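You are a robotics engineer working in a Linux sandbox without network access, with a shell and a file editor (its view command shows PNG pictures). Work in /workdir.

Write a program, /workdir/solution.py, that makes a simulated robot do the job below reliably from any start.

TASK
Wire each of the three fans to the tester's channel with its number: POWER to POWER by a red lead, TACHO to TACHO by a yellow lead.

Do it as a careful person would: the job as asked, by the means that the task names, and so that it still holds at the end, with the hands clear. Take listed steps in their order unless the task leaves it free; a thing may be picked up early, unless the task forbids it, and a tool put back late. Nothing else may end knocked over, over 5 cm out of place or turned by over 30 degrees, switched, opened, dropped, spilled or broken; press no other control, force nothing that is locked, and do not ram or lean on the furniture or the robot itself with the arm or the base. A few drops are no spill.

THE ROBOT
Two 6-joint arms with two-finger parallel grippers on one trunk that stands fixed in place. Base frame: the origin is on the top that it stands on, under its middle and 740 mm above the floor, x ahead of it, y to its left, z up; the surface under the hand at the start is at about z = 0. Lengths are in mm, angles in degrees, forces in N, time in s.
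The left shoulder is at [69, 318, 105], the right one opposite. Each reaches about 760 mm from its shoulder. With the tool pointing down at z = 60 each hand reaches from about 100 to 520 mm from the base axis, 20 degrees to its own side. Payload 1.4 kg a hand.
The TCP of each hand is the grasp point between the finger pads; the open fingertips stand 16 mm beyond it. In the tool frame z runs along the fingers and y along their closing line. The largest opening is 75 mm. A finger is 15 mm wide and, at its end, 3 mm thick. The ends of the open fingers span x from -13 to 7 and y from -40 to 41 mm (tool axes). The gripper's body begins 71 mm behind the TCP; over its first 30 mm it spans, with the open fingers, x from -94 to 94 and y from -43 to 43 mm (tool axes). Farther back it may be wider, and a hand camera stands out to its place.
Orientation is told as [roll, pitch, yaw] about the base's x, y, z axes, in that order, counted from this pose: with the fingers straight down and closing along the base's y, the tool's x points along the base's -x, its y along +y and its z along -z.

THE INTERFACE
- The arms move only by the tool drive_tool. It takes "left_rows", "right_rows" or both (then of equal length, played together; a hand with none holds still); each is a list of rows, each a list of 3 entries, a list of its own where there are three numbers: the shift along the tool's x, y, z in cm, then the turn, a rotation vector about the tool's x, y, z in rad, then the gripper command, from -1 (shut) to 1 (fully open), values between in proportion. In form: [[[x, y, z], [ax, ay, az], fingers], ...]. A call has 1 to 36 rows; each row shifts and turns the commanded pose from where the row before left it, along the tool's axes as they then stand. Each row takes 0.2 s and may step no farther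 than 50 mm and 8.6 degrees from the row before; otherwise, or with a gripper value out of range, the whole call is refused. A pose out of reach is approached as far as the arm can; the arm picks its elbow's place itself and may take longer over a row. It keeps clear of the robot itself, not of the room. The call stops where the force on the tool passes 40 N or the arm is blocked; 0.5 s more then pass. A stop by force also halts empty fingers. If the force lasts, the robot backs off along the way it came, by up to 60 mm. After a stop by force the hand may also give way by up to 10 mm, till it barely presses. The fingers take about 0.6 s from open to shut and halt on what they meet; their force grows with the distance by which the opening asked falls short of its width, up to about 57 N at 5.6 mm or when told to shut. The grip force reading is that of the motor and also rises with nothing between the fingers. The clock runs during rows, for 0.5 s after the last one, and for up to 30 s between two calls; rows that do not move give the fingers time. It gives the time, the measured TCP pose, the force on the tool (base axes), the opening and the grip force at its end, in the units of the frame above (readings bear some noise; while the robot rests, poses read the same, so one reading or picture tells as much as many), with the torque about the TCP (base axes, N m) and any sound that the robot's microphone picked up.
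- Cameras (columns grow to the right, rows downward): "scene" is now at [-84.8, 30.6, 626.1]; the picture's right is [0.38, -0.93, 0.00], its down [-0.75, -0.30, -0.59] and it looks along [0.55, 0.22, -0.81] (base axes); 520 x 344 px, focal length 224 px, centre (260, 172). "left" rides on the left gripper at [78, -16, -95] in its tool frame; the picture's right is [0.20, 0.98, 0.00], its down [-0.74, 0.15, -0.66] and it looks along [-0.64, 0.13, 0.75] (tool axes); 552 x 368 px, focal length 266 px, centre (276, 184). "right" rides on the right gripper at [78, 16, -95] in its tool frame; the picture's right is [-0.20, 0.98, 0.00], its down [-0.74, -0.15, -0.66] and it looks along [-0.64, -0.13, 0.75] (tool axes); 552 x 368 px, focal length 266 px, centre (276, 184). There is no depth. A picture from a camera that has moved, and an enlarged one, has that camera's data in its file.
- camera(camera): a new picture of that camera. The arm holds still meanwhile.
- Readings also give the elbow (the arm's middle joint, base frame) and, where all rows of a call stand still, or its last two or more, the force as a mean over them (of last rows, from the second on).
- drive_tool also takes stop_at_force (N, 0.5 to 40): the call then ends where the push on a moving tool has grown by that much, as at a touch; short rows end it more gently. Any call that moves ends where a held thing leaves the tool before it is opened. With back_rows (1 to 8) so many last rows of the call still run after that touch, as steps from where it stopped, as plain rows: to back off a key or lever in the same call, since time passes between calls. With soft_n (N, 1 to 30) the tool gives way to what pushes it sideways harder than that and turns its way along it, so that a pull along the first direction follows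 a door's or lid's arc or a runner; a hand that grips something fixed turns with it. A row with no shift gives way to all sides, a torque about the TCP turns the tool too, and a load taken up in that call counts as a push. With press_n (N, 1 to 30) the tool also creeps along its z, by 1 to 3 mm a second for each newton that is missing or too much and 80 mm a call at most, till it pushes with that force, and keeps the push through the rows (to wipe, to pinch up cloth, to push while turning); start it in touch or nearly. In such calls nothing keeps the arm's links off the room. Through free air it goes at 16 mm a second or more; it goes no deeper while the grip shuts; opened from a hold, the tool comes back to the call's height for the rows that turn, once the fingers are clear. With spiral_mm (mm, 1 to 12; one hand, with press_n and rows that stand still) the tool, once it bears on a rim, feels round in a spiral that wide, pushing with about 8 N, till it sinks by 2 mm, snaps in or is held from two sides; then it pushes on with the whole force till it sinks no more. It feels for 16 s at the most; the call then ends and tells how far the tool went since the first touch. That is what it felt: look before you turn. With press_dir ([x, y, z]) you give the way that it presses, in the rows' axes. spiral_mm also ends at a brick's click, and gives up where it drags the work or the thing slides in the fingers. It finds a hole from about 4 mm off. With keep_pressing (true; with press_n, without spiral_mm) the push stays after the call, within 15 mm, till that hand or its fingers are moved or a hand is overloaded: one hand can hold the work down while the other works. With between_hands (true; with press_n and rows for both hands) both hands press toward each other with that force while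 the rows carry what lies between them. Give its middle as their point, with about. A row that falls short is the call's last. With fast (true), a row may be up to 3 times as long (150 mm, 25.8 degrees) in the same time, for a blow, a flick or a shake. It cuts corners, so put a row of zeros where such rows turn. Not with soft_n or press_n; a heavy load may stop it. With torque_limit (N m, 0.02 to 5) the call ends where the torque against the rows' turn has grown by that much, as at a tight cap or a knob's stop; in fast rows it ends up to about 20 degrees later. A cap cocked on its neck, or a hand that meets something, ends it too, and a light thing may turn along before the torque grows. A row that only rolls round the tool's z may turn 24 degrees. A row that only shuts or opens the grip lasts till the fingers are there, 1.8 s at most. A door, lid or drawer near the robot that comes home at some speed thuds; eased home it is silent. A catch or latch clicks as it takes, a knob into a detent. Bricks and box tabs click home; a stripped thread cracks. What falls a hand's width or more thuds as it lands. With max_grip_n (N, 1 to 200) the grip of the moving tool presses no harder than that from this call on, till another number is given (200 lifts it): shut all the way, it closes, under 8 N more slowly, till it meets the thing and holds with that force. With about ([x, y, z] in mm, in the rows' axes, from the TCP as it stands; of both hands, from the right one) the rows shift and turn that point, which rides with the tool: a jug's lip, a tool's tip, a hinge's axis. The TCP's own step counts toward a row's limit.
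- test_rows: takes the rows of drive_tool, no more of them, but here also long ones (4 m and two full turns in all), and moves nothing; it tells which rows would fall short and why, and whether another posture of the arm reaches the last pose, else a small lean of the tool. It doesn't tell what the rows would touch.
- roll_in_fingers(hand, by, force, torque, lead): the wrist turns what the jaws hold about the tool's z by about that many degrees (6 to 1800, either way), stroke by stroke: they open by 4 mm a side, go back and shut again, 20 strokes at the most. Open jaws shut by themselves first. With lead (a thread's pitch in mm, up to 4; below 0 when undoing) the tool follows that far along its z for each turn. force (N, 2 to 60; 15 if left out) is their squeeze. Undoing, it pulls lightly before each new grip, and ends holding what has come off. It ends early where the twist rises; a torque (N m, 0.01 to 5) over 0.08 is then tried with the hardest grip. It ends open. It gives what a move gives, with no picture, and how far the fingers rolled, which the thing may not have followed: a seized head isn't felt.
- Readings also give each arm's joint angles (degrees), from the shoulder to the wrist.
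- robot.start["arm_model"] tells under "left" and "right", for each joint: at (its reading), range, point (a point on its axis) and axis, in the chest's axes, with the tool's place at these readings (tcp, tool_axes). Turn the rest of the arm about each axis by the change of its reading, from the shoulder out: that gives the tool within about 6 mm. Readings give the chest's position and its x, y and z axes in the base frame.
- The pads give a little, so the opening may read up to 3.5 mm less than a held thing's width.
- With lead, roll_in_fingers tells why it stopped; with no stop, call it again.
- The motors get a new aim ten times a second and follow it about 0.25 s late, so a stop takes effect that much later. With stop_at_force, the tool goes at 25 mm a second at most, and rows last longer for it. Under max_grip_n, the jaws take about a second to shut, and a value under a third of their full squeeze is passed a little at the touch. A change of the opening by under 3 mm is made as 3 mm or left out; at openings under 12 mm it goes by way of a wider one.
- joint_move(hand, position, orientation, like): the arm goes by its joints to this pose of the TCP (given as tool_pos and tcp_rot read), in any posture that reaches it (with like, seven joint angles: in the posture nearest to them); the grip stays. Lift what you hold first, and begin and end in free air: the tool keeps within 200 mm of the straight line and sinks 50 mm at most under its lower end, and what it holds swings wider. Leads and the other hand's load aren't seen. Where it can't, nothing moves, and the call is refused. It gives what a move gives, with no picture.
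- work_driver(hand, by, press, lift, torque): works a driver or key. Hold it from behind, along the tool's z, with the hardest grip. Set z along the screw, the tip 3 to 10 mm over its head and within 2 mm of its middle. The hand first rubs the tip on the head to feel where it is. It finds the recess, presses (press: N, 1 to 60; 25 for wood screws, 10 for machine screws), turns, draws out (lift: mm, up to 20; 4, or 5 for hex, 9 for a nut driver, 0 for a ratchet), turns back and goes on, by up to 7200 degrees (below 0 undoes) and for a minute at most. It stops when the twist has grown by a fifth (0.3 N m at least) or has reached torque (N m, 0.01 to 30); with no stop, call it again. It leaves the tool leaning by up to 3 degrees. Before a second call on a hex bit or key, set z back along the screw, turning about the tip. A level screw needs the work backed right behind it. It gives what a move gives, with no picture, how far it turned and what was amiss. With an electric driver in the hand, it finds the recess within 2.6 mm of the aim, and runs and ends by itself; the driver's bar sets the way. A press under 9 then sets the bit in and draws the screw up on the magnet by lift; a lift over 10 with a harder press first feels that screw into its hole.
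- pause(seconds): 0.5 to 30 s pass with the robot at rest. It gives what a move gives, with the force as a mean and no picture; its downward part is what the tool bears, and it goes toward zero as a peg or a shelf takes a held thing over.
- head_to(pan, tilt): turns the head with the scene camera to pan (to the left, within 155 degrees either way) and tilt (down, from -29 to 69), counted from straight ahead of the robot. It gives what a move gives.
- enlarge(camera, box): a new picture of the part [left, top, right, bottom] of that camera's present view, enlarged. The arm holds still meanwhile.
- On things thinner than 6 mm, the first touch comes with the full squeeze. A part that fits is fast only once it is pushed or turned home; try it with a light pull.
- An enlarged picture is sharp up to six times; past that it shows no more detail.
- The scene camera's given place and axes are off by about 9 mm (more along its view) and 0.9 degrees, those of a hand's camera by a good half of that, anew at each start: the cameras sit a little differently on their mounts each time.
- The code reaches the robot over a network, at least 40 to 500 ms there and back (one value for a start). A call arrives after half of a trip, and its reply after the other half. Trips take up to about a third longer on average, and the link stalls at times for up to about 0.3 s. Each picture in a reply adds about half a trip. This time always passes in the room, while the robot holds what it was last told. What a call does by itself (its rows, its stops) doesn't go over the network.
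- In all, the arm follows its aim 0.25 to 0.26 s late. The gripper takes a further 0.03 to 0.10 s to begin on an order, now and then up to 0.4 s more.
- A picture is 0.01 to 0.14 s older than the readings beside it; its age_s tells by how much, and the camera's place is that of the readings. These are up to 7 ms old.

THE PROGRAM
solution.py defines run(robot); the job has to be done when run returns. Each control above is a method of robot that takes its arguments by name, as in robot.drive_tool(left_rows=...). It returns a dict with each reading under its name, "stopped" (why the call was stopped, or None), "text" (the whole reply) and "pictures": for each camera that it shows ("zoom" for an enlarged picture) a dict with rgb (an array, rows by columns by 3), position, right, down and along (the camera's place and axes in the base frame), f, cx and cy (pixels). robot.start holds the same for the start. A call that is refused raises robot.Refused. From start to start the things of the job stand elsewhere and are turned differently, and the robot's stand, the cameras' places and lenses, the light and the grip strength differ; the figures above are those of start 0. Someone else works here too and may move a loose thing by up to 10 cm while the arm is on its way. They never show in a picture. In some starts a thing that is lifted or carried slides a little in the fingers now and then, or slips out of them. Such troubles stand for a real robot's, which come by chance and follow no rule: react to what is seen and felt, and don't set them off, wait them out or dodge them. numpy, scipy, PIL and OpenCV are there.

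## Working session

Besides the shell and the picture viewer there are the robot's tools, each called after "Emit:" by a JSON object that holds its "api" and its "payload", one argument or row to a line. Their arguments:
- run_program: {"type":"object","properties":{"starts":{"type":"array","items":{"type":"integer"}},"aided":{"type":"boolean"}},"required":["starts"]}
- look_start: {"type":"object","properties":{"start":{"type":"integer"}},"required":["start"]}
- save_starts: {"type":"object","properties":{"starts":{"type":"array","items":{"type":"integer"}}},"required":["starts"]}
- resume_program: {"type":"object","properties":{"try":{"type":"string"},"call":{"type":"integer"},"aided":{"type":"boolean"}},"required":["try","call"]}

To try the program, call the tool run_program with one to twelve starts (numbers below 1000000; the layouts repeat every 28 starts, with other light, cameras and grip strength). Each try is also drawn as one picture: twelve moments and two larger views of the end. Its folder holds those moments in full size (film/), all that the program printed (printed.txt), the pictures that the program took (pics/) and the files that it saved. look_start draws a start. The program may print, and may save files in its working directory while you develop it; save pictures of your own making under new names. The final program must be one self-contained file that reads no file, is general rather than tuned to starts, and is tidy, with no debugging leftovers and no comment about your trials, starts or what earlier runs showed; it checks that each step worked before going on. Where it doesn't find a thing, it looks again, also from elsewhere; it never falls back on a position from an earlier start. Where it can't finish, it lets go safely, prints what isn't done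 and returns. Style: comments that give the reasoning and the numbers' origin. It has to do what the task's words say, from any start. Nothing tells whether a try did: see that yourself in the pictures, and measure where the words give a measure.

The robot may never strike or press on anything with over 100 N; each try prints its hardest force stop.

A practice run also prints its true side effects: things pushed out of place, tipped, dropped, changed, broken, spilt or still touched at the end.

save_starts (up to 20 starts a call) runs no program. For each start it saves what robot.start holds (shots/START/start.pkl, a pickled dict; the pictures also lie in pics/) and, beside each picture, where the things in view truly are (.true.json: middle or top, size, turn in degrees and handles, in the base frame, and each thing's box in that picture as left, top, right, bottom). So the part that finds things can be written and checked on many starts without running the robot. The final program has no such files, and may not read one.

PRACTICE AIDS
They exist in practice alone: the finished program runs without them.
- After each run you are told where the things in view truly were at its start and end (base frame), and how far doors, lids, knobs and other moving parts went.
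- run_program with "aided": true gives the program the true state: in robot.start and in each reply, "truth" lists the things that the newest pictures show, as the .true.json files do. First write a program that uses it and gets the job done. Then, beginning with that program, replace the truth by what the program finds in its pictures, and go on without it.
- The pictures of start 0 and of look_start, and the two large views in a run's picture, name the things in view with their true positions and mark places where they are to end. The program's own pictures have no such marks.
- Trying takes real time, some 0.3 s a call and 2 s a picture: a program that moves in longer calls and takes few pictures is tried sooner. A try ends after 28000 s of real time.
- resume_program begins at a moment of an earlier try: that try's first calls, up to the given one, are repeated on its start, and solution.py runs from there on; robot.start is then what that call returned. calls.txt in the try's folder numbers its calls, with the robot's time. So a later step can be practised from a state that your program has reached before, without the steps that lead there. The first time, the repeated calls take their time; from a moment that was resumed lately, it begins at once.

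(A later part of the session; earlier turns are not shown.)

```bash
cd /workdir/dev; cat p4_skills.py
```

```text
GRIP_ON_PLUG = np.array([0.0, 0.0, -20.0])
GRIP_ON_TOOL = np.array([-3.0, 0.0, 9.0])
PICK_OPENING = 30.0
FINGER_ENDS = np.array([[x, y * (PICK_OPENING / 2 + 1.5), z] for x, z in ((4, 16), (-3, 13), (-11, 9)) for y in (-1, 1)])
WALL_X = STATION_BOXES[0, 1, 0]
PLUG_ALONE = 14.8
UPRIGHT = 38
TETHER = 240
FOOTPRINT = _patch(range(-36, 16, 3), range(-15, 16, 3))


def grasp_pose(plug, axes, neighbours):
    pose = Pose(plug.pose(GRIP_ON_PLUG) - axes @ GRIP_ON_TOOL, axes)
    neighbours = [other for other in neighbours if np.linalg.norm(other.p - plug.p) < 50]

    def room(shift):
        ends = pose(FINGER_ENDS + shift * Y)
        return min(6, *(body_distance(other.pose.inverse()(ends)).min() for other in [plug] + neighbours)) - abs(shift) / 20

    shift = max((0, 3, -3, 6, -6, 8.5, -8.5), key=room)
    sunk = max(support(end) - end[2] for end in pose(FINGER_ENDS + shift * Y))
    return pose.shifted(axes[:, 1] * shift + Z * max(sunk, -4)), sunk, room(shift)


def plan_grasp(arm, plug, neighbours, keep=None):
    """Returns the cost and the tool's axes."""
    options = []
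    for pitch in (25, 35, 48, 62, 70, 80, 90, 100, 115, -35, -48, -62, -70, -80, -90, -100, -110, -120, -130):
        for roll in range(0, 360, 10):
            for skew in (0, 12, -12, 24, -24):
                axes = plug.pose.R @ turn(Z * roll) @ turn(X * skew) @ turn(-Y * pitch)
                lean = abs((roll + 45) % 90 - 45)
                work = 0 if 0 < pitch < UPRIGHT else 15 if 0 < pitch <= 100 else 75
                cost = work + skew ** 2 / 20 + lean ** 2 / 12 + max(abs(pitch) - 62, 0) ** 2 / 50
                if axes[2, 2] < -0.7 and axes[2, 0] < 0.52:
                    options.append((cost + (0 if keep is None else np.linalg.norm(axes - keep) * 10), axes))
    best = (np.inf, None)
    for cost, axes in sorted(options, key=lambda option: option[0]):
        if cost > best[0]:
            break
        pose, sunk, beside = grasp_pose(plug, axes, neighbours)
        q = arm.joints_for(pose)
        room = min(slack(q), slack(arm.joints_for(hover(plug, axes, 30))))
        if room < 3 or sunk > 7:
            continue
        clearance, _, _, cords = arm.room(q, PICK_OPENING)
        if clearance > 0:
            cost += 3 * max(10 - room, 0) + 5 * max(8 - clearance, 0) + 5 * max(2 - beside, 0) + max(-cords, 0) / 1.5
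            cost += 4 * max(50 - q[2], 0)
            best = min(best, (cost, axes), key=lambda option: option[0])
    return best


def relocate(arm, plug, neighbours):
    """Returns the plug as it is seen now, and its neighbours."""
    view = arm.look(plug.p, 130)
    blank_jacks(view, arm.rig.seated)
    hide_fingers(view, arm.here, arm.opening, 1.5)
    spots = [Plug(colour, pose, score) for colour in PIN for score, pose in spot_plugs(view, colour, plug.p[2])]
    off = lambda spot: np.linalg.norm(spot.p - plug.p) + 15 * np.linalg.norm(spot.axis - plug.axis)
    near = sorted((spot for spot in spots if spot.colour == plug.colour and off(spot) < 40), key=off)
    for spot in near[:1] + [plug]:
        found = Plug(plug.colour, *fit_any_way(view, plug.colour, spot.pose))
        detail("relocate", found)
        if found.quality > 0.55:
            seen = [Plug(other.colour, other.pose.shifted(found.p - spot.p), other.quality) for other in spots
                    if other.quality > 1.1 and np.linalg.norm(other.p - spot.p) > 11]
            known = [Plug(other.colour, other.pose.shifted(found.p - plug.p), other.quality) for other in neighbours]
            return found, seen + [other for other in known if all(np.linalg.norm(other.p - new.p) > 11 for new in seen)]
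    raise Trouble(f"the {plug.colour} plug isn't where it was seen")


def measure_hold(arm, colour, pitch_sigma):
    if not arm.holds(9):
        raise Trouble(f"the {colour} plug has left the fingers")
    view = arm.look(arm.here(arm.held(MIDDLE)), 75)
    view.pose = arm.mount
    hide_fingers(view, Pose(0 * Z, np.eye(3)), 13, 0.9)
    hide_other_colour(view, colour, view.scale(FINGERTIP))
    hold, quality = held_plug(view, colour, arm.held, pitch_sigma)
    if pitch_sigma > 5 or quality < 0.75:
        pivot = arm.held(GRIP_ON_PLUG)
        for by in (15, -12, 35, 60, 85):
            axes = turn(Y * by) @ arm.held.R
            fit = held_plug(view, colour, Pose(pivot - axes @ GRIP_ON_PLUG, axes), max(pitch_sigma, 8))
            hold, quality = max((hold, quality), fit, key=lambda fit: fit[1])
    detail("hold", hold.p.round(1), round(pitch_of(hold)), round(quality, 2))
    if quality > 0.72:
        arm.held = hold
    return quality > 0.72


def find_hold(arm, colour):
    """Measure a hold that may have changed a lot; where a cord is in the way, look again from higher up."""
    for _ in range(3):
        if measure_hold(arm, colour, 15):
            return
        arm.go(arm.target.shifted([-15, 0, 20]), step=12)
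    raise Trouble(f"lost sight of the {colour} plug in the fingers")


def nominal_hold(pitch):
    axes = turn(Y * pitch)
    return Pose(GRIP_ON_TOOL - axes @ GRIP_ON_PLUG, axes)


def hover(plug, axes, height):
    return Pose(plug.pose(GRIP_ON_PLUG) - axes @ GRIP_ON_TOOL + height * unit(Z - axes[:, 2]), axes)


def pick(arm, plug, neighbours):
    arm.opening, axes = PICK_OPENING + 10, None
    for _ in range(3):
        last, (cost, axes) = axes, plan_grasp(arm, plug, neighbours, axes)
        if axes is None:
            raise Trouble(f"no way to grip the {plug.colour} plug")
        if last is not None and np.linalg.norm(turn_of(axes @ last.T)) < 25:
            break
        arm.travel(hover(plug, axes, 45))
        plug, neighbours = relocate(arm, plug, neighbours)
    note("grasp", plug, "yaw", round(heading(-axes[:, 0])), "tilt/lean", np.degrees(np.arcsin(axes[2, :2] * [-1, 1])).round(), "cost", round(cost))
    arm.correct(hover(plug, axes, 22), step=8)
    arm.opening = PICK_OPENING
    direction = heading(plug.axis)
    plug, neighbours = relocate(arm, plug, neighbours)
    axes = turn(Z * np.clip(wrap(heading(plug.axis) - direction), -10, 10)) @ axes
    goal = grasp_pose(plug, axes, neighbours)[0]
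    for height in (20, 17, -3):
        arm.correct(goal.shifted(height * Z), step=8)
    detail("descended", arm.here.offset_to(goal).round(1))
    arm.grip(0, force=20)
    arm.go(arm.target.shifted(15 * Z), step=8)
    if not 11 < arm.reading("width") < PLUG_ALONE:
        arm.grip(PICK_OPENING)
        raise Trouble(f"missed the {plug.colour} plug")
    arm.held = nominal_hold(pitch_of(Pose(0 * Z, axes.T @ plug.pose.R)))
    arm.go(arm.target.shifted(30 * Z), step=12)
    measure_hold(arm, plug.colour, 2)


def unfitness(arm, place, direction, neighbours):
    """How bad a place on the mat is for a plug that is to be picked up again."""
    q = arm.joints_for(Pose(place + 3 * Z, tool_axes(direction + 180, -15)))
    leads = [other.p - np.outer([-10, 20, 50, 80, 110, 140], other.axis) for other in neighbours]
    crowding = sum(max(60 - np.linalg.norm(lead - place, axis=1).min(), 0) for lead in leads)
    return crowding + 4 * max(20 - slack(q), 0) + 2 * max(25 - arm.room(q, PICK_OPENING).solid, 0)


def aloft(arm, point, height):
    """The pose in which the lead hangs down over that point."""
    bearing = heading(point - arm.base)
    poses = [Pose(np.r_[point[:2], height] - turn(Z * bearing) @ X * 50, tool_axes(bearing, tilt)) for tilt in (45, 55, 65, 75)]
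    return max(poses, key=lambda pose: min(slack(arm.joints_for(pose)), 10))


def draw_out(arm, picker, jack, side, neighbours):
    """Lift the whole lead off the bench, and let its other end down where it will be easy to pick up."""
    beyond = lambda direction, distance: (JACKS[jack] + turn(Z * direction) @ X * distance) * [1, 1, 0] + Z * BODY_WIDTH / 2

    def cost(direction):
        q = arm.joints_for(aloft(arm, beyond(direction, 300), 230))
        return (unfitness(picker, beyond(direction, 250), direction, neighbours) + abs(abs(direction) - 120) / 3
                + 4 * max(40 - arm.room(q).solid, 0))

    direction = min(side * np.arange(85, 141, 5), key=cost)
    x, y, _ = arm.here.p
    note("draw out to", beyond(direction, 250).round(), direction, round(cost(direction)))
    arm.travel(aloft(arm, np.array([min(x, 240), side * max(side * y, 280), 0]), 370), 0.6)
    arm.travel(aloft(arm, beyond(direction, 310), 370), 0.6)
    arm.travel(aloft(arm, beyond(direction, 290), 220), 0.4)


def cord_pose(point, axes):
    pose = Pose(point - axes @ [1, 0, 14], axes)
    return pose.shifted(-Z * pose(FINGER_ENDS * [1, 0.2, 1])[:, 2].min())


def plan_tow(arm, ends):
    """Returns the cost, the point on the cord and the tool's axes."""
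    options = []
    for plug, behind, skew, tilt, lean in itertools.product(ends, (35, 60, 85, 110), range(-45, 46, 15), range(-20, 41, 10), range(-20, 21, 10)):
        point = plug.pose(-Z * (BODY_LENGTH + RELIEF_LENGTH + behind)) * [1, 1, 0] + CORD_RADIUS * Z
        for sense in (0, 180):
            axes = turn(Z * (heading(plug.axis) + sense + skew)) @ turn(X * lean) @ tool_axes(0, tilt)
            options.append((behind / 10 + skew ** 2 / 100 + lean ** 2 / 20 + (tilt + 20) ** 2 / 200, point, axes))
    best = (np.inf, None, None)
    for cost, point, axes in sorted(options, key=lambda option: option[0]):
        if cost > best[0]:
            break
        q = arm.joints_for(cord_pose(point, axes))
        room = min(slack(q), slack(arm.joints_for(cord_pose(point, axes).shifted(30 * Z))))
        if room > 3 and support(point) == 0:
            clearance, _, _, cords = arm.room(q, PICK_OPENING)
            if clearance > 3:
                cost += 3 * max(15 - room, 0) + 3 * max(18 - clearance, 0) + max(-cords, 0) / 1.5
                best = min(best, (cost, point, axes), key=lambda option: option[0])
    return best


def take_cord(arm, colour, point, axes):
    arm.opening = PICK_OPENING + 10
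    arm.travel(cord_pose(point, axes).shifted(35 * Z))
    for height in (15, 12, -7):
        view = arm.look(point, 130)
        width = cv2.distanceTransform(view.mask[colour].astype(np.uint8), cv2.DIST_L2, 3) / view.scale(point)
        middle = view.on_plane(np.argwhere((width > 0.6 * CORD_RADIUS) & (cv2.dilate(width, np.ones((31, 31))) < 4))[:, ::-1], CORD_RADIUS)
        off = np.linalg.norm(middle - point, axis=1)
        if off.min(initial=99) > 30:
            raise Trouble(f"the {colour} cord isn't where it was expected")
        point = middle[np.linalg.norm(middle - middle[off.argmin()], axis=1) < 4].mean(0)
        arm.opening = PICK_OPENING
        arm.correct(cord_pose(point, axes).shifted(height * Z), step=8)
    arm.correct(cord_pose(point, axes).shifted(-5 * Z), step=8)
    arm.grip(0, force=30)
    arm.go(arm.target.shifted(45 * Z), step=12)
    note("cord", point.round(), "yaw", round(heading(-axes[:, 0])), "tilt/lean", np.degrees(np.arcsin(axes[2, :2] * [-1, 1])).round(), arm.reading("width"))
    if not 1 < arm.reading("width") < 12:
        raise Trouble(f"missed the {colour} cord")


def put_down(arm, side):
    place = np.array([30, side * 225, 45])
    arm.travel(Pose(place, tool_axes(heading(place - arm.base))), 0.5)
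    arm.grip(PICK_OPENING)
    arm.go(arm.target.shifted(60 * Z))


def stand_up(arm, colour, side):
    pitch, tip = pitch_of(arm.held), arm.held(Z * PIN[colour])
    at = lambda point, place, tilt: Pose(place - tool_axes(0, tilt) @ point, tool_axes(0, tilt))
    sites = [np.array([WALL_X, side * y, 0]) for y in (140, 100, 50, 0)]
    site = max(sites, key=lambda site: min(arm.room(arm.joints_for(at(FINGERTIP, site + [12, 0, 45], 30)), BODY_WIDTH).solid, 3))
    first, last = np.clip(pitch - 35, 15, 38), np.clip(-4 - 0.4 * (pitch - 62), -10, -4)
    while slack(arm.joints_for(at(FINGERTIP, site + [-25, 0, 40], last))) < 3 and last < 10:
        last += 2
    start = at(tip, site + [5, 0, 22], first)
    if abs(arm.here.p[1]) > 155 and arm.here.p[2] < 150:
        arm.travel(start.shifted([5, side * 90, 35]), 0.6)
    arm.travel(start.shifted([5, 0, 35]), 0.6)
    arm.orient()
    if arm.here(tip)[0] < WALL_X + 6:
        arm.correct(start.shifted([5, 0, 35]), step=8)
    arm.correct(start, step=8)
    arm.grip(0, force=2)
    for tilt, gap in ((first - 4, 9), ((first + last) / 2, 4), (last, 0)):
        goal = at(FINGERTIP, site + [gap, 0, 41], tilt)
        for _ in range(5):
            arm.correct(goal.shifted(-3 * X), step=4)
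            short, lag = arm.here.offset_to(goal), arm.target.offset_to(arm.here)
            if (short[0] > -2 - gap / 3 and abs(short[2]) < 4 + gap) or lag[0] > 42:
                break
    arm.grip(0, force=60)
    arm.go(arm.here.shifted(8 * X), Pose(arm.here.p + [22, 0, 45], tool_axes(0, 20)), step=8)
    arm.held = Pose([-1, 0, 29], turn(Y * 25))
    find_hold(arm, colour)
    note("push y", site[1], "p0", round(pitch), "tilt", round(last), short[[0, 2, 4]].round(0), lag[[0, 2, 4]].round(0), "->", arm.held.p.round(0), round(pitch_of(arm.held)))


def lay_down(arm, colour, side, anchor, neighbours):
    """Put the held plug on the open mat, turned so that it can be taken by a good grip."""
    pitch = pitch_of(arm.held)
    tilt = np.clip(pitch - 90 * np.sign(pitch), -28, 35)
    outline = np.vstack([arm.held(BODY_SHAPE), arm.held([Z * PIN[colour]]), [FINGERTIP]])
    lowest = (outline @ tool_axes(0, tilt).T)[:, 2].min()
    options = []
    for place in plane_grid((-40, 215), (141, 306), BODY_WIDTH / 2, 30).reshape(-1, 3) * [1, side, 1]:
        stretch = 0 if anchor is None else max(np.linalg.norm((place - anchor)[:2]) - TETHER + 20, 0)
        outward = side * 120 if anchor is None else heading(place - anchor)
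        for direction in range(0, 360, 15):
            axes = tool_axes(direction + 180 * (pitch > 0), tilt)
            pose = Pose(np.r_[(place - axes @ arm.held(MIDDLE))[:2], 2 - lowest], axes)
            q = arm.joints_for(pose)
            if slack(q) > 2 and arm.room(q, PICK_OPENING).solid > 10:
                cost = (3 * stretch + abs(wrap(direction - outward)) / 5 + abs(abs(place[1]) - 275) / 5 + abs(place[0] - 20) / 10
                        + 4 * max(8 - slack(q), 0) + unfitness(arm, place, direction, neighbours))
                options.append([cost, pose, lying(place, direction)])
    if not options:
        raise Trouble("no place to lay the plug")
    for _ in range(3):
        chosen = min(options, key=lambda option: option[0])
        cost, pose, left = chosen
        note("lay", Plug(colour, left, 0), "pitch", round(pitch), "cost", round(cost))
        arm.travel(pose.shifted(45 * Z), 0.6)
        view = arm.look()
        hide_fingers(view, arm.here, BODY_WIDTH, 3)
        view.hidden |= silhouette(view, (arm.here @ arm.held)(np.vstack([BODY_SHAPE, RELIEF_SHAPE])), 3 * view.scale(arm.here.p))
        clutter = (view.mask["red"] | view.mask["yellow"]) & ~view.hidden
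        for option in options:
            option[0] += 300 * sample(clutter, view.project(option[2](FOOTPRINT))).mean()
        if chosen[0] < min(option[0] for option in options) + 15:
            break
    arm.correct(pose, step=8)
    arm.grip(PICK_OPENING)
    arm.held = None
    arm.go(arm.target.shifted(50 * Z), step=12)
    return Plug(colour, left, 0.0)


def insertion_pose(arm, jack, yaw, gap):
    return Pose(JACKS[jack] + Z * (PIN[jack[2]] + gap), tool_axes(yaw)) @ arm.held.inverse()


def plan_insertion(arm, jack):
    """The hand's best yaw, or None if the plug can't be pushed home as it is held."""
    best = (-np.inf, None)
    for yaw in range(-90, 91, 10):
        home, above = (arm.joints_for(insertion_pose(arm, jack, yaw, gap)) for gap in (-PIN[jack[2]], 20))
        room, (clearance, _, _, cords) = min(slack(home), slack(above)), arm.room(home, BODY_WIDTH)
        if room > 2 and clearance > -0.5:
            worth = min(room, 12) + min(clearance, 14) + min(cords, 0) / 5 - abs(yaw) / 15
            best = max(best, (worth, yaw))
    return best[1] if 0 < pitch_of(arm.held) < 48 and arm.reading("width") < PLUG_ALONE else None


def press(arm, poses, **options):
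    snaps = arm.rig.sounds.count("snap")
    along = arm.held.R[:, 2].tolist()
    if arm.drive(poses, press_n=25, press_dir=along, **options):
        arm.drive([arm.aim.shifted(arm.aim.R @ along * depth) for depth in range(1, 7)], stop_at_force=0.5)
    arm.aim = arm.read
    arm.orient(12)
    return arm.rig.sounds.count("snap") > snaps


def insert(arm, jack, yaw, sidestep):
    """One go at pushing the held plug home. Returns whether it has snapped in."""
    colour = jack[2]
    pin = lambda: (arm.here @ arm.held)(Z * PIN[colour]) - JACKS[jack]
    above = lambda gap, aside=0: insertion_pose(arm, jack, yaw, gap).shifted(aside * Y)
    arm.grip(0, force=60)
    arm.travel(above(30, sidestep), 0.6)
    arm.orient()
    arm.correct(above(16, sidestep))
    measure_hold(arm, colour, 3)
    if sidestep:
        for gap, aside in ((3, sidestep), (1.5, sidestep), (1.5, -sidestep / 2)):
            arm.orient(12)
            arm.correct(above(gap, aside))
    for gap in (2.5 if sidestep else 5, 2.5, 2.5, 2.5, 2.5, 2.5):
        arm.orient(12)
        lean = np.degrees(np.linalg.norm((arm.here @ arm.held).R[:2, 2]))
        if np.linalg.norm(pin()[:2]) < 0.8 and lean < 1.5 and pin()[2] < 4.5:
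            break
        arm.correct(above(gap))
    for _ in range(3):
        arm.correct(above(-2.5))
        arm.orient(12)
        detail("set in", pin().round(1))
        if pin()[2] < 0.5 and np.linalg.norm(pin()[:2]) < 1.2:
            break
    note("insert", jack, "yaw", yaw, "tip", pin().round(1), round(lean, 1), 0, "->", end="")
    home = press(arm, [arm.aim] * 10, spiral_mm=4)
    note(pin().round(1), home, start="")
    if home or (np.linalg.norm(pin()[:2]) < 2 - min(pin()[2], 0) / 2 and rock(arm, colour)):
        release(arm, jack, yaw)
        if not home:
            verify(arm, [jack])
        return True
    arm.go(arm.here.shifted(35 * Z), step=5)
    return False


def rock(arm, colour):
    tip = Pose(arm.held(Z * PIN[colour]), arm.held.R)
    circle = [[3 * np.sin(a), 3 * np.cos(a)] for a in np.linspace(0, 2 * np.pi, 19)]
    leans = [[0, a] for a in (0, 0, 0, 1, 2, 3, 4, 4)] + circle + [[0, 2]] * 2
    home = press(arm, [arm.aim @ tip @ Pose(0 * Z, turn([*lean, 0])) @ tip.inverse() for lean in leans])
    note("rocked", home)
    return home


def way_out(arm, pose):
    back = unit(pose.R[:, 0] * [1, 1, 0])
    ways = [(pose.shifted(12 * share * back + 25 * Z), pose.shifted(45 * share * back + 70 * Z)) for share in (1, 0.5, 0)]
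    return max(ways, key=lambda way: min(12, *(arm.room(arm.joints_for(stop)).robot for stop in way)))


def release(arm, jack, yaw):
    arm.held = None
    arm.rig.seated[jack] = yaw
    arm.grip(26)
    arm.go(*way_out(arm, arm.target), step=12)


def unplug(arm, jack):
    """Take a plug out of its jack, by the grip with which it went in."""
    yaw = arm.rig.seated[jack]
    goal = Pose(JACKS[jack] + Z * (arm.rig.proud.get(jack, 0) + 1), tool_axes(yaw)) @ nominal_hold(20).inverse()
    arm.opening = 26
    near, far = way_out(arm, goal)
    arm.travel(far)
    for pose in (near, goal, goal):
        arm.orient()
        arm.correct(pose, step=8)
    arm.grip(0, force=60)
    if not arm.holds(11):
        arm.grip(26)
        arm.go(near, far, step=12)
        raise Trouble(f"missed the plug in {name_of(jack)}")
    del arm.rig.seated[jack]
    arm.rig.proud.pop(jack, None)
    arm.held = nominal_hold(20)
    pops = arm.rig.sounds.count("pop")
    arm.go(arm.target.shifted(45 * Z), step=4)
    arm.rig.pops_explained += arm.rig.sounds.count("pop") > pops
    note("unplugged", jack, arm.reading("width"))
```

```bash
cd /workdir/dev; cat p0_head.py p2_arm.py
```

```text
import collections
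import contextlib
import functools
import itertools
import re

import cv2
import numpy as np
from scipy.spatial.transform import Rotation

X, Y, Z = np.eye(3)

PANEL_Z, PLATE_Z = 45.0, 5.0
DISC_RADIUS = 12.55
JACKS = {(row, channel, colour): np.array([x, (2 - channel) * pitch + offset, PANEL_Z])
         for row, x, pitch in (("tester", 0.0, 100.0), ("fan", 140.0, 135.0))
         for channel in (1, 2, 3)
         for colour, offset in (("red", 26.0), ("yellow", -26.0))}
STATION_BOXES = np.array([[[-43, -155, 0], [27, 155, PANEL_Z]], [[97, -206, 0], [282, 206, PLATE_Z]],
                          [[222, -200, 0], [282, 200, 140]]]
                         + [[[103, y - 50, 0], [164, y + 50, PANEL_Z]] for y in (-135, 0, 135)], float)
BENCH_BOXES = np.array([[[545, -900, 0], [700, 900, 300]], [[345, -700, 0], [545, -345, 80]]], float)
BODY_LENGTH, BODY_WIDTH, BODY_ROUNDING = 28.0, 14.0, 3.1
MIDDLE = -Z * BODY_LENGTH / 2
RELIEF_LENGTH, RELIEF_RADII = 10.0, (4.4, 2.6)
CORD_RADIUS = 2.2
PIN = {"red": 10.0, "yellow": 14.0}
FINGERTIP = np.array([4.0, 0.0, 15.5])


def name_of(jack):
    row, channel, colour = jack
    return f"{'POWER' if colour == 'red' else 'TACHO'} of {'fan' if row == 'fan' else 'channel'} {channel}"


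def unit(v):
    v = np.asarray(v, float)
    return v / np.linalg.norm(v, axis=-1, keepdims=True)


def turn(vector):
    return cv2.Rodrigues(np.radians(np.asarray(vector, float)))[0]


def turn_of(matrix):
    return np.degrees(Rotation.from_matrix(matrix).as_rotvec())


def heading(v):
    return float(np.degrees(np.arctan2(v[1], v[0])))


def wrap(angle):
    return (angle + 180) % 360 - 180


class Pose:
    def __init__(self, p, R):
        self.p, self.R = np.array(p, float), R

    def __matmul__(self, other):
        return Pose(self.p + self.R @ other.p, self.R @ other.R)

    def __call__(self, points):
        return np.asarray(points, float) @ self.R.T + self.p

    def inverse(self):
        return Pose(-self.R.T @ self.p, self.R.T)

    def shifted(self, shift):
        return Pose(self.p + shift, self.R)

    def nudged(self, d):
        return Pose(self.p + d[:3], turn(d[3:]) @ self.R)

    def offset_to(self, other):
        return np.r_[other.p - self.p, turn_of(other.R @ self.R.T)]


DOWN = np.diag([-1.0, 1.0, -1.0])
ARM_BASE = {"left": np.array([60.0, 300.0, 105.0]), "right": np.array([60.0, -300.0, 105.0])}
SHOULDER, UPPER_ARM, FOREARM, FOREARM_BEND, WRIST = 20.0, 264.0, 252.2, 13.76, 74.0
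WRIST_TO_TCP = np.array([44.0, 0.0, 166.3])
JOINT_RANGE = np.array([[-140, -88, 32, -88, -88, -118], [140, 118, 175, 88, 88, 118]])
FULL_OPENING = 75.0
FOLDED = np.array([-35.0, 112.0, 84.0, 0.0, 0.0])
ROBOT_BODY = np.array([[0, 0, 0, 0, 0, 60, 65], [0, 0, 150, -110, 0, 600, 25]]
                      + [[x, y, 0, x, y, 120, 55] for x, y, _ in ARM_BASE.values()]
                      + [[x, y - 72, 35, x, y + 72, 35, 52] for x, y, _ in ARM_BASE.values()])
UPPER_ARM_RADIUS = 52


class Trouble(Exception):
    """A step didn't work out."""


SETBACKS = (Trouble, ValueError, cv2.error)


def tool_axes(yaw, tilt=0.0):
    return turn(Z * yaw) @ turn(-Y * tilt) @ DOWN


def forward(side, q):
    swing = turn(Z * q[0])
    slopes = np.radians([q[1], q[1] + q[2] - FOREARM_BEND, q[1] + q[2] + q[3]])
    links = np.array([np.sin(slopes), 0 * slopes, np.cos(slopes)]).T * [[UPPER_ARM], [FOREARM], [WRIST]]
    joints = ARM_BASE[side] + (SHOULDER * X + np.cumsum(links, 0)) @ swing.T
    axes = swing @ turn(Y * (q[1] + q[2] + q[3])) @ turn(X * q[4]) @ turn(Z * q[5])
    return Pose(joints[-1] + axes @ WRIST_TO_TCP, axes), joints


def inverse(side, pose):
    wrist = pose(-WRIST_TO_TCP) - ARM_BASE[side]
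    swing = heading(wrist)
    m = turn(-Z * swing) @ pose.R
    slope = (np.degrees(np.arctan2(m[0, 2], m[2, 2])) + 45) % 360 - 45
    r = np.hypot(*wrist[:2]) - SHOULDER - WRIST * np.sin(np.radians(slope))
    z = wrist[2] - WRIST * np.cos(np.radians(slope))
    cosine = np.clip((r * r + z * z - UPPER_ARM ** 2 - FOREARM ** 2) / (2 * UPPER_ARM * FOREARM), -1, 1)
    bend = np.arccos(cosine)
    lift = np.degrees(np.arctan2(r, z) - np.arctan2(FOREARM * np.sin(bend), UPPER_ARM + FOREARM * cosine))
    elbow = np.degrees(bend) + FOREARM_BEND
    return np.array([swing, lift, elbow, slope - lift - elbow, np.degrees(np.arcsin(np.clip(-m[1, 2], -1, 1))),
                     np.degrees(np.arctan2(m[1, 0], m[1, 1]))])


def slack(q):
    return float(min((q - JOINT_RANGE[0]).min(), (JOINT_RANGE[1] - q).min()))


def within_range(q, margin=1):
    overstretch = max(JOINT_RANGE[0, 2] + margin - q[2], 0)
    return np.clip(q + overstretch * np.array([0, -0.5, 1, -0.5, 0, 0]), JOINT_RANGE[0] + margin, JOINT_RANGE[1] - margin)


def eased(steps):
    n = int(steps * np.pi / 2) + 1
    return (1 - np.cos(np.pi * np.arange(1, n + 1) / n)) / 2


def straight(start, goal, step=30.0):
    d = start.offset_to(goal)
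    steps = max(np.linalg.norm(d[:3]) / step, np.linalg.norm(d[3:]) / min(7.0, step))
    return [start.nudged(d * share) for share in eased(steps)]


def apart(a, b):
    return np.linalg.norm(a.offset_to(b) * [1, 1, 1, 3.5, 3.5, 3.5])


def box_distance(points, boxes):
    d = np.abs(points[:, None] - boxes.mean(1)) - np.ptp(boxes, axis=1) / 2
    return (np.linalg.norm(np.maximum(d, 0), axis=-1) + np.minimum(d.max(-1), 0)).min(1)


def capsule_distance(points, capsules):
    offsets, spans = points[:, None] - capsules[:, :3], capsules[:, 3:6] - capsules[:, :3]
    shares = np.clip((offsets * spans).sum(-1) / (spans ** 2).sum(-1), 0, 1)
    return (np.linalg.norm(offsets - shares[..., None] * spans, axis=-1) - capsules[:, 6]).min(1)


def picture_pose(picture):
    axes = np.array([picture["right"], picture["down"], picture["along"]], float).T
    return Pose(picture["position"], Rotation.from_matrix(axes).as_matrix())


Room = collections.namedtuple("Room", "solid things robot cords")


class Arm:
    def __init__(self, rig, side):
        self.rig, self.side = rig, side
        self.aim, self.adrift = self.read, False
        self.opening = FULL_OPENING
        self.held = None
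        picture = rig.call("camera", camera=side)["pictures"][side]
        self.mount = self.read.inverse() @ picture_pose(picture)
        self.lens = View(picture, self.mount)
        self.errors = np.zeros(9)
        self.sightings = []

    def reading(self, name):
        return self.rig.reply[f"{self.side}_{name}"]

    @property
    def read(self):
        angles = Rotation.from_euler("xyz", self.reading("tcp_rot"), degrees=True)
        return Pose(self.reading("tool_pos"), angles.as_matrix() @ DOWN)

    def station(self, errors=None):
        e = self.errors if errors is None else errors
        return self.rig.station.nudged(np.array([e[6], e[7], 0, 0, 0, e[8]]))

    def place(self, q, errors=None):
        e = self.errors if errors is None else errors
        return self.station(e).inverse() @ forward(self.side, q + e[:6])[0]

    def joints_for(self, goal):
        return inverse(self.side, self.station() @ goal) - self.errors[:6]

    @property
    def joints(self):
        return inverse(self.side, self.read)

    @property
    def here(self):
        return self.place(self.joints)

    @property
    def target(self):
        return self.place(inverse(self.side, self.aim))

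    @property
    def base(self):
        return self.station().inverse()(ARM_BASE[self.side])

    def learn(self, seen):
        self.sightings = self.sightings[-15:] + [(self.joints, seen)]
        noise = np.tile([4.0] * 3 + [1.0] * 3, (len(self.sightings), 1))
        noise[-1] /= 30

        def misfit(e):
            return (np.array([pose.offset_to(self.place(q, e)) for q, pose in self.sightings]) / noise).ravel()

        for _ in range(2):
            self.errors = improve(misfit, self.errors, np.array([2.0] * 6 + [12, 12, 1.5]), 1.0, 1e3)

    def spheres(self, opening=None):
        w = (self.opening if opening is None else opening) / 2
        finger = [[5, w + 2, 14, 2], [-11, w + 2, 8, 2], [0, w + 5, -15, 7], [-22, w + 5, -15, 7],
                  [-3, w + 12, -42, 10], [-45, w + 12, -42, 10], [-8, 29, -72, 18], [-44, 29, -72, 18], [-80, 29, -72, 18]]
        camera = self.mount.p + [7, 0, -9]
        rest = [[-44, 0, -120, 35], [-44, 0, -166, 40], [*camera, 18], [45, camera[1], -112, 8]]
        if self.held and opening is None:
            rest += [[*self.held([0, 0, z]), 7] for z in (-10, 7)]
        return np.vstack([finger, np.array(finger) * [1, -1, 1, 1], rest])

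    def room(self, q, opening=None):
        """Clearance from the fixed things, from the robot itself, and from the space that the wired leads take."""
        pose, joints = forward(self.side, q + self.errors[:6])
        spheres = self.spheres(opening)
        points = np.vstack([pose(spheres[:, :3]), joints, (joints[0] + joints[1]) / 2])
        radii = np.r_[spheres[:, 3], 45, 45, 45, 35]
        upper_arm = np.r_[ARM_BASE[self.side] + turn(Z * q[0]) @ X * SHOULDER, joints[0], UPPER_ARM_RADIUS]
        robot = capsule_distance(points[:-4], np.vstack([ROBOT_BODY, upper_arm])) - radii[:-4]
        points = self.station().inverse()(points)
        boxes = box_distance(points, self.rig.obstacles) - radii + 6 * (radii < 3)
        things = min(boxes.min(), (points[:, 2] - radii)[radii > 7].min())
        return Room(min(things, robot.min()), things, robot.min(), (box_distance(points, self.rig.cords) - radii).min())

    def drive(self, poses, **options):
        for first in range(0, len(poses), 36):
            part = [self.aim] + poses[first:first + 36]
            rows = [[(step.p / 10).tolist(), np.radians(turn_of(step.R)).tolist(), 2 * self.opening / FULL_OPENING - 1]
                    for step in (a.inverse() @ b for a, b in zip(part, part[1:]))]
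            reply = self.rig.call("drive_tool", **{self.side + "_rows": rows}, **options)
            short = re.search(r"out of reach.*?row (\d+)", reply["text"])
            reached = part[int(short[1]) - 1:int(short[1]) + 1] if short else part[-1:]
            self.aim = self.read if reply["stopped"] else min(reached, key=lambda pose: apart(pose, self.read))
            self.adrift |= bool(short or reply["stopped"] or "press_n" in options)
            if reply["stopped"] or apart(self.aim, part[-1]) > 25:
                return False
        return True

    def regain_aim(self):
        angles = Rotation.from_matrix(self.aim.R @ DOWN.T).as_euler("xyz", degrees=True)
        with contextlib.suppress(Trouble):
            reply = self.rig.call("joint_move", hand=self.side, position=self.aim.p.tolist(), orientation=angles.tolist(),
                                  like=list(self.reading("joint angles")))
            self.adrift = bool(reply["stopped"])
        if self.adrift:
            note("still adrift")
            self.aim = self.read if self.rig.reply["stopped"] else self.aim

    def through(self, postures, speed=1.0):
        poses, start = [], inverse(self.side, self.aim)
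        for end in postures:
            coarse = [forward(self.side, start + (end - start) * s)[0] for s in np.linspace(0, 1, 11)]
            steps = np.reshape([a.offset_to(b) for a, b in zip(coarse, coarse[1:])], (-1, 2, 3))
            shares = eased(10 * (np.linalg.norm(steps, axis=2) / [35.0, 7.0]).max() / speed)
            poses += [forward(self.side, start + (end - start) * share)[0] for share in shares]
            start = end
        if not self.drive(poses + poses[-1:] * 3):
            raise Trouble("the arm was stopped on its way")

    def go(self, *goals, step=20.0):
        poses, start = [], self.aim
        for goal in goals:
            poses += straight(start, forward(self.side, within_range(self.joints_for(goal)))[0], step)
            start = poses[-1]
        if not self.drive(poses + poses[-1:] * 2):
            raise Trouble("the arm was stopped")

    def correct(self, goal, step=6.0):
        self.go(self.target.nudged(self.here.offset_to(goal)), step=step)

    def detours(self, q):
        """Postures by way of which the arm may leave or reach q, each with its cost."""
        pose, lift_cost = forward(self.side, q)[0], 4 if self.held else 0.4
        found = [(0, q), (5000, np.r_[q[0], FOLDED])]
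        for up, inward in ((30, 0), (70, 0), (120, 0), (180, 0), (250, 0), (20, 60), (90, 120), (180, 190)):
            aside = inverse(self.side, pose.shifted(turn(Z * q[0]) @ [-inward, 0, up]))
            found.append((up * lift_cost + inward * 15, within_range(aside, 4)))
        return [(cost, tuple(posture)) for cost, posture in found]

    def route(self, goal):
        start, end = tuple(inverse(self.side, self.aim)), tuple(within_range(self.joints_for(goal)))
        needed = min(3.0, self.room(start).solid - 2, self.room(end).solid - 2)

        @functools.lru_cache(None)
        def strain(a, b):
            degrees = np.abs(np.subtract(b, a) * [1, 1, 1, 0.5, 0.5, 0.3]).max()
            solid, _, _, cords = np.array([self.room(q) for q in np.linspace(a, b, int(degrees / 3) + 2)]).T
            nearness = np.maximum(20 - solid, 0) ** 2 / 4 + np.clip(10 - cords, 0, 30)
            return degrees * nearness.mean() if solid.min() >= needed else np.inf

        best = (np.inf, None)
        ways = [(a + b, [start, first, last, end]) for a, first in self.detours(start) for b, last in self.detours(end)]
        for cost, way in sorted(ways):
            for leg in (0, 2, 1):
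                if cost < best[0]:
                    cost += strain(way[leg], way[leg + 1])
            best = min(best, (cost, way), key=lambda option: option[0])
        if best[1] is None:
            raise Trouble("no clear way for the arm")
        return [np.array(b) for a, b in zip(best[1], best[1][1:]) if a != b]

    def travel(self, goal, speed=1.0):
        if self.adrift:
            self.regain_aim()
        self.through(self.route(goal), speed)

    def fold(self, offset=0.0):
        """Park: drawn in over the base, and square to the station, so that neither hand nor elbow is near it."""
        bearing = heading(self.rig.station([100, 0, 0]) - ARM_BASE[self.side])
        now = inverse(self.side, self.aim)
        swing = min((bearing - 90, bearing + 90), key=lambda a: abs(a - now[0]) + 1000 * (abs(a) > 125))
        self.travel(self.place(np.r_[now[0], FOLDED]))
        self.through([np.r_[np.clip(swing + offset, -130, 130), FOLDED]])

    def calibrate(self):
        for offset in (0, 25, -25, 50, -50):
            self.fold(offset)
            view = self.look(self.here(FINGERTIP), 150)
            view.pose = self.mount
            error = mount_error(view, self.reading("width"))
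            if error is not None:
                self.mount = self.lens.pose = self.mount.shifted(error)
                return error

    def holds(self, thicker_than):
        return self.opening == 0 and thicker_than < self.reading("width") < 22

    def grip(self, opening, force=None):
        self.opening = opening
        self.drive([self.aim], **({"max_grip_n": force} if force else {}))
        return self.reading("width")

    def look(self, point=None, span=None):
        here = self.here
        picture = self.rig.picture(self.side, self.lens, None if point is None else here.inverse()(point), span)
        return View(picture, here @ self.mount)

    def orient(self, search=30):
        view = self.look()
        rim_points = locate_camera(view, search)
        if rim_points >= 60:
            self.learn(view.pose @ self.mount.inverse())
        view.pose = self.here @ self.mount
        return view, rim_points


class Rig:
    def __init__(self, robot):
        self.robot, self.reply = robot, robot.start
        self.sounds, self.pops_explained = [], 0
        self.station = None
        self.seated, self.proud = {}, {}
        self.arms = {side: Arm(self, side) for side in ARM_BASE}

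    def call(self, control, **arguments):
        try:
            reply = getattr(self.robot, control)(**arguments)
        except self.robot.Refused as refusal:
            raise Trouble(f"{control} was refused: {refusal}") from None
        if "left_tool_pos" in reply:
            self.reply = reply
        self.sounds += [word for word in ("snap", "pop") if word in str(reply.get("heard", ""))]
        return reply

    @property
    def obstacles(self):
        plugs = [[JACKS[jack] - [9, 9, 0], JACKS[jack] + [9, 9, 45]] for jack in self.seated]
        return np.vstack([STATION_BOXES, BENCH_BOXES, np.reshape(plugs, (-1, 2, 3))])

    @property
    def cords(self):
        arches = [np.sort([place - [20, 25 * np.sign(place[1]), 0], place + [90, 90 * np.sign(place[1]), 120]], 0)
                  for place in map(JACKS.get, self.seated)]
        return np.vstack([BENCH_BOXES, np.reshape(arches, (-1, 2, 3))])

    def picture(self, camera, lens, point, span):
        if point is None:
            return self.call("camera", camera=camera)["pictures"][camera]
        half = lens.size / 2 * np.clip(span * lens.scale(point) / lens.size[0], 1 / 6, 1)
        middle = np.clip(lens.project(point), half, lens.size - half)
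        box = np.r_[middle - half, middle + half].round().astype(int).tolist()
        return self.call("enlarge", camera=camera, box=box)["pictures"]["zoom"]
```

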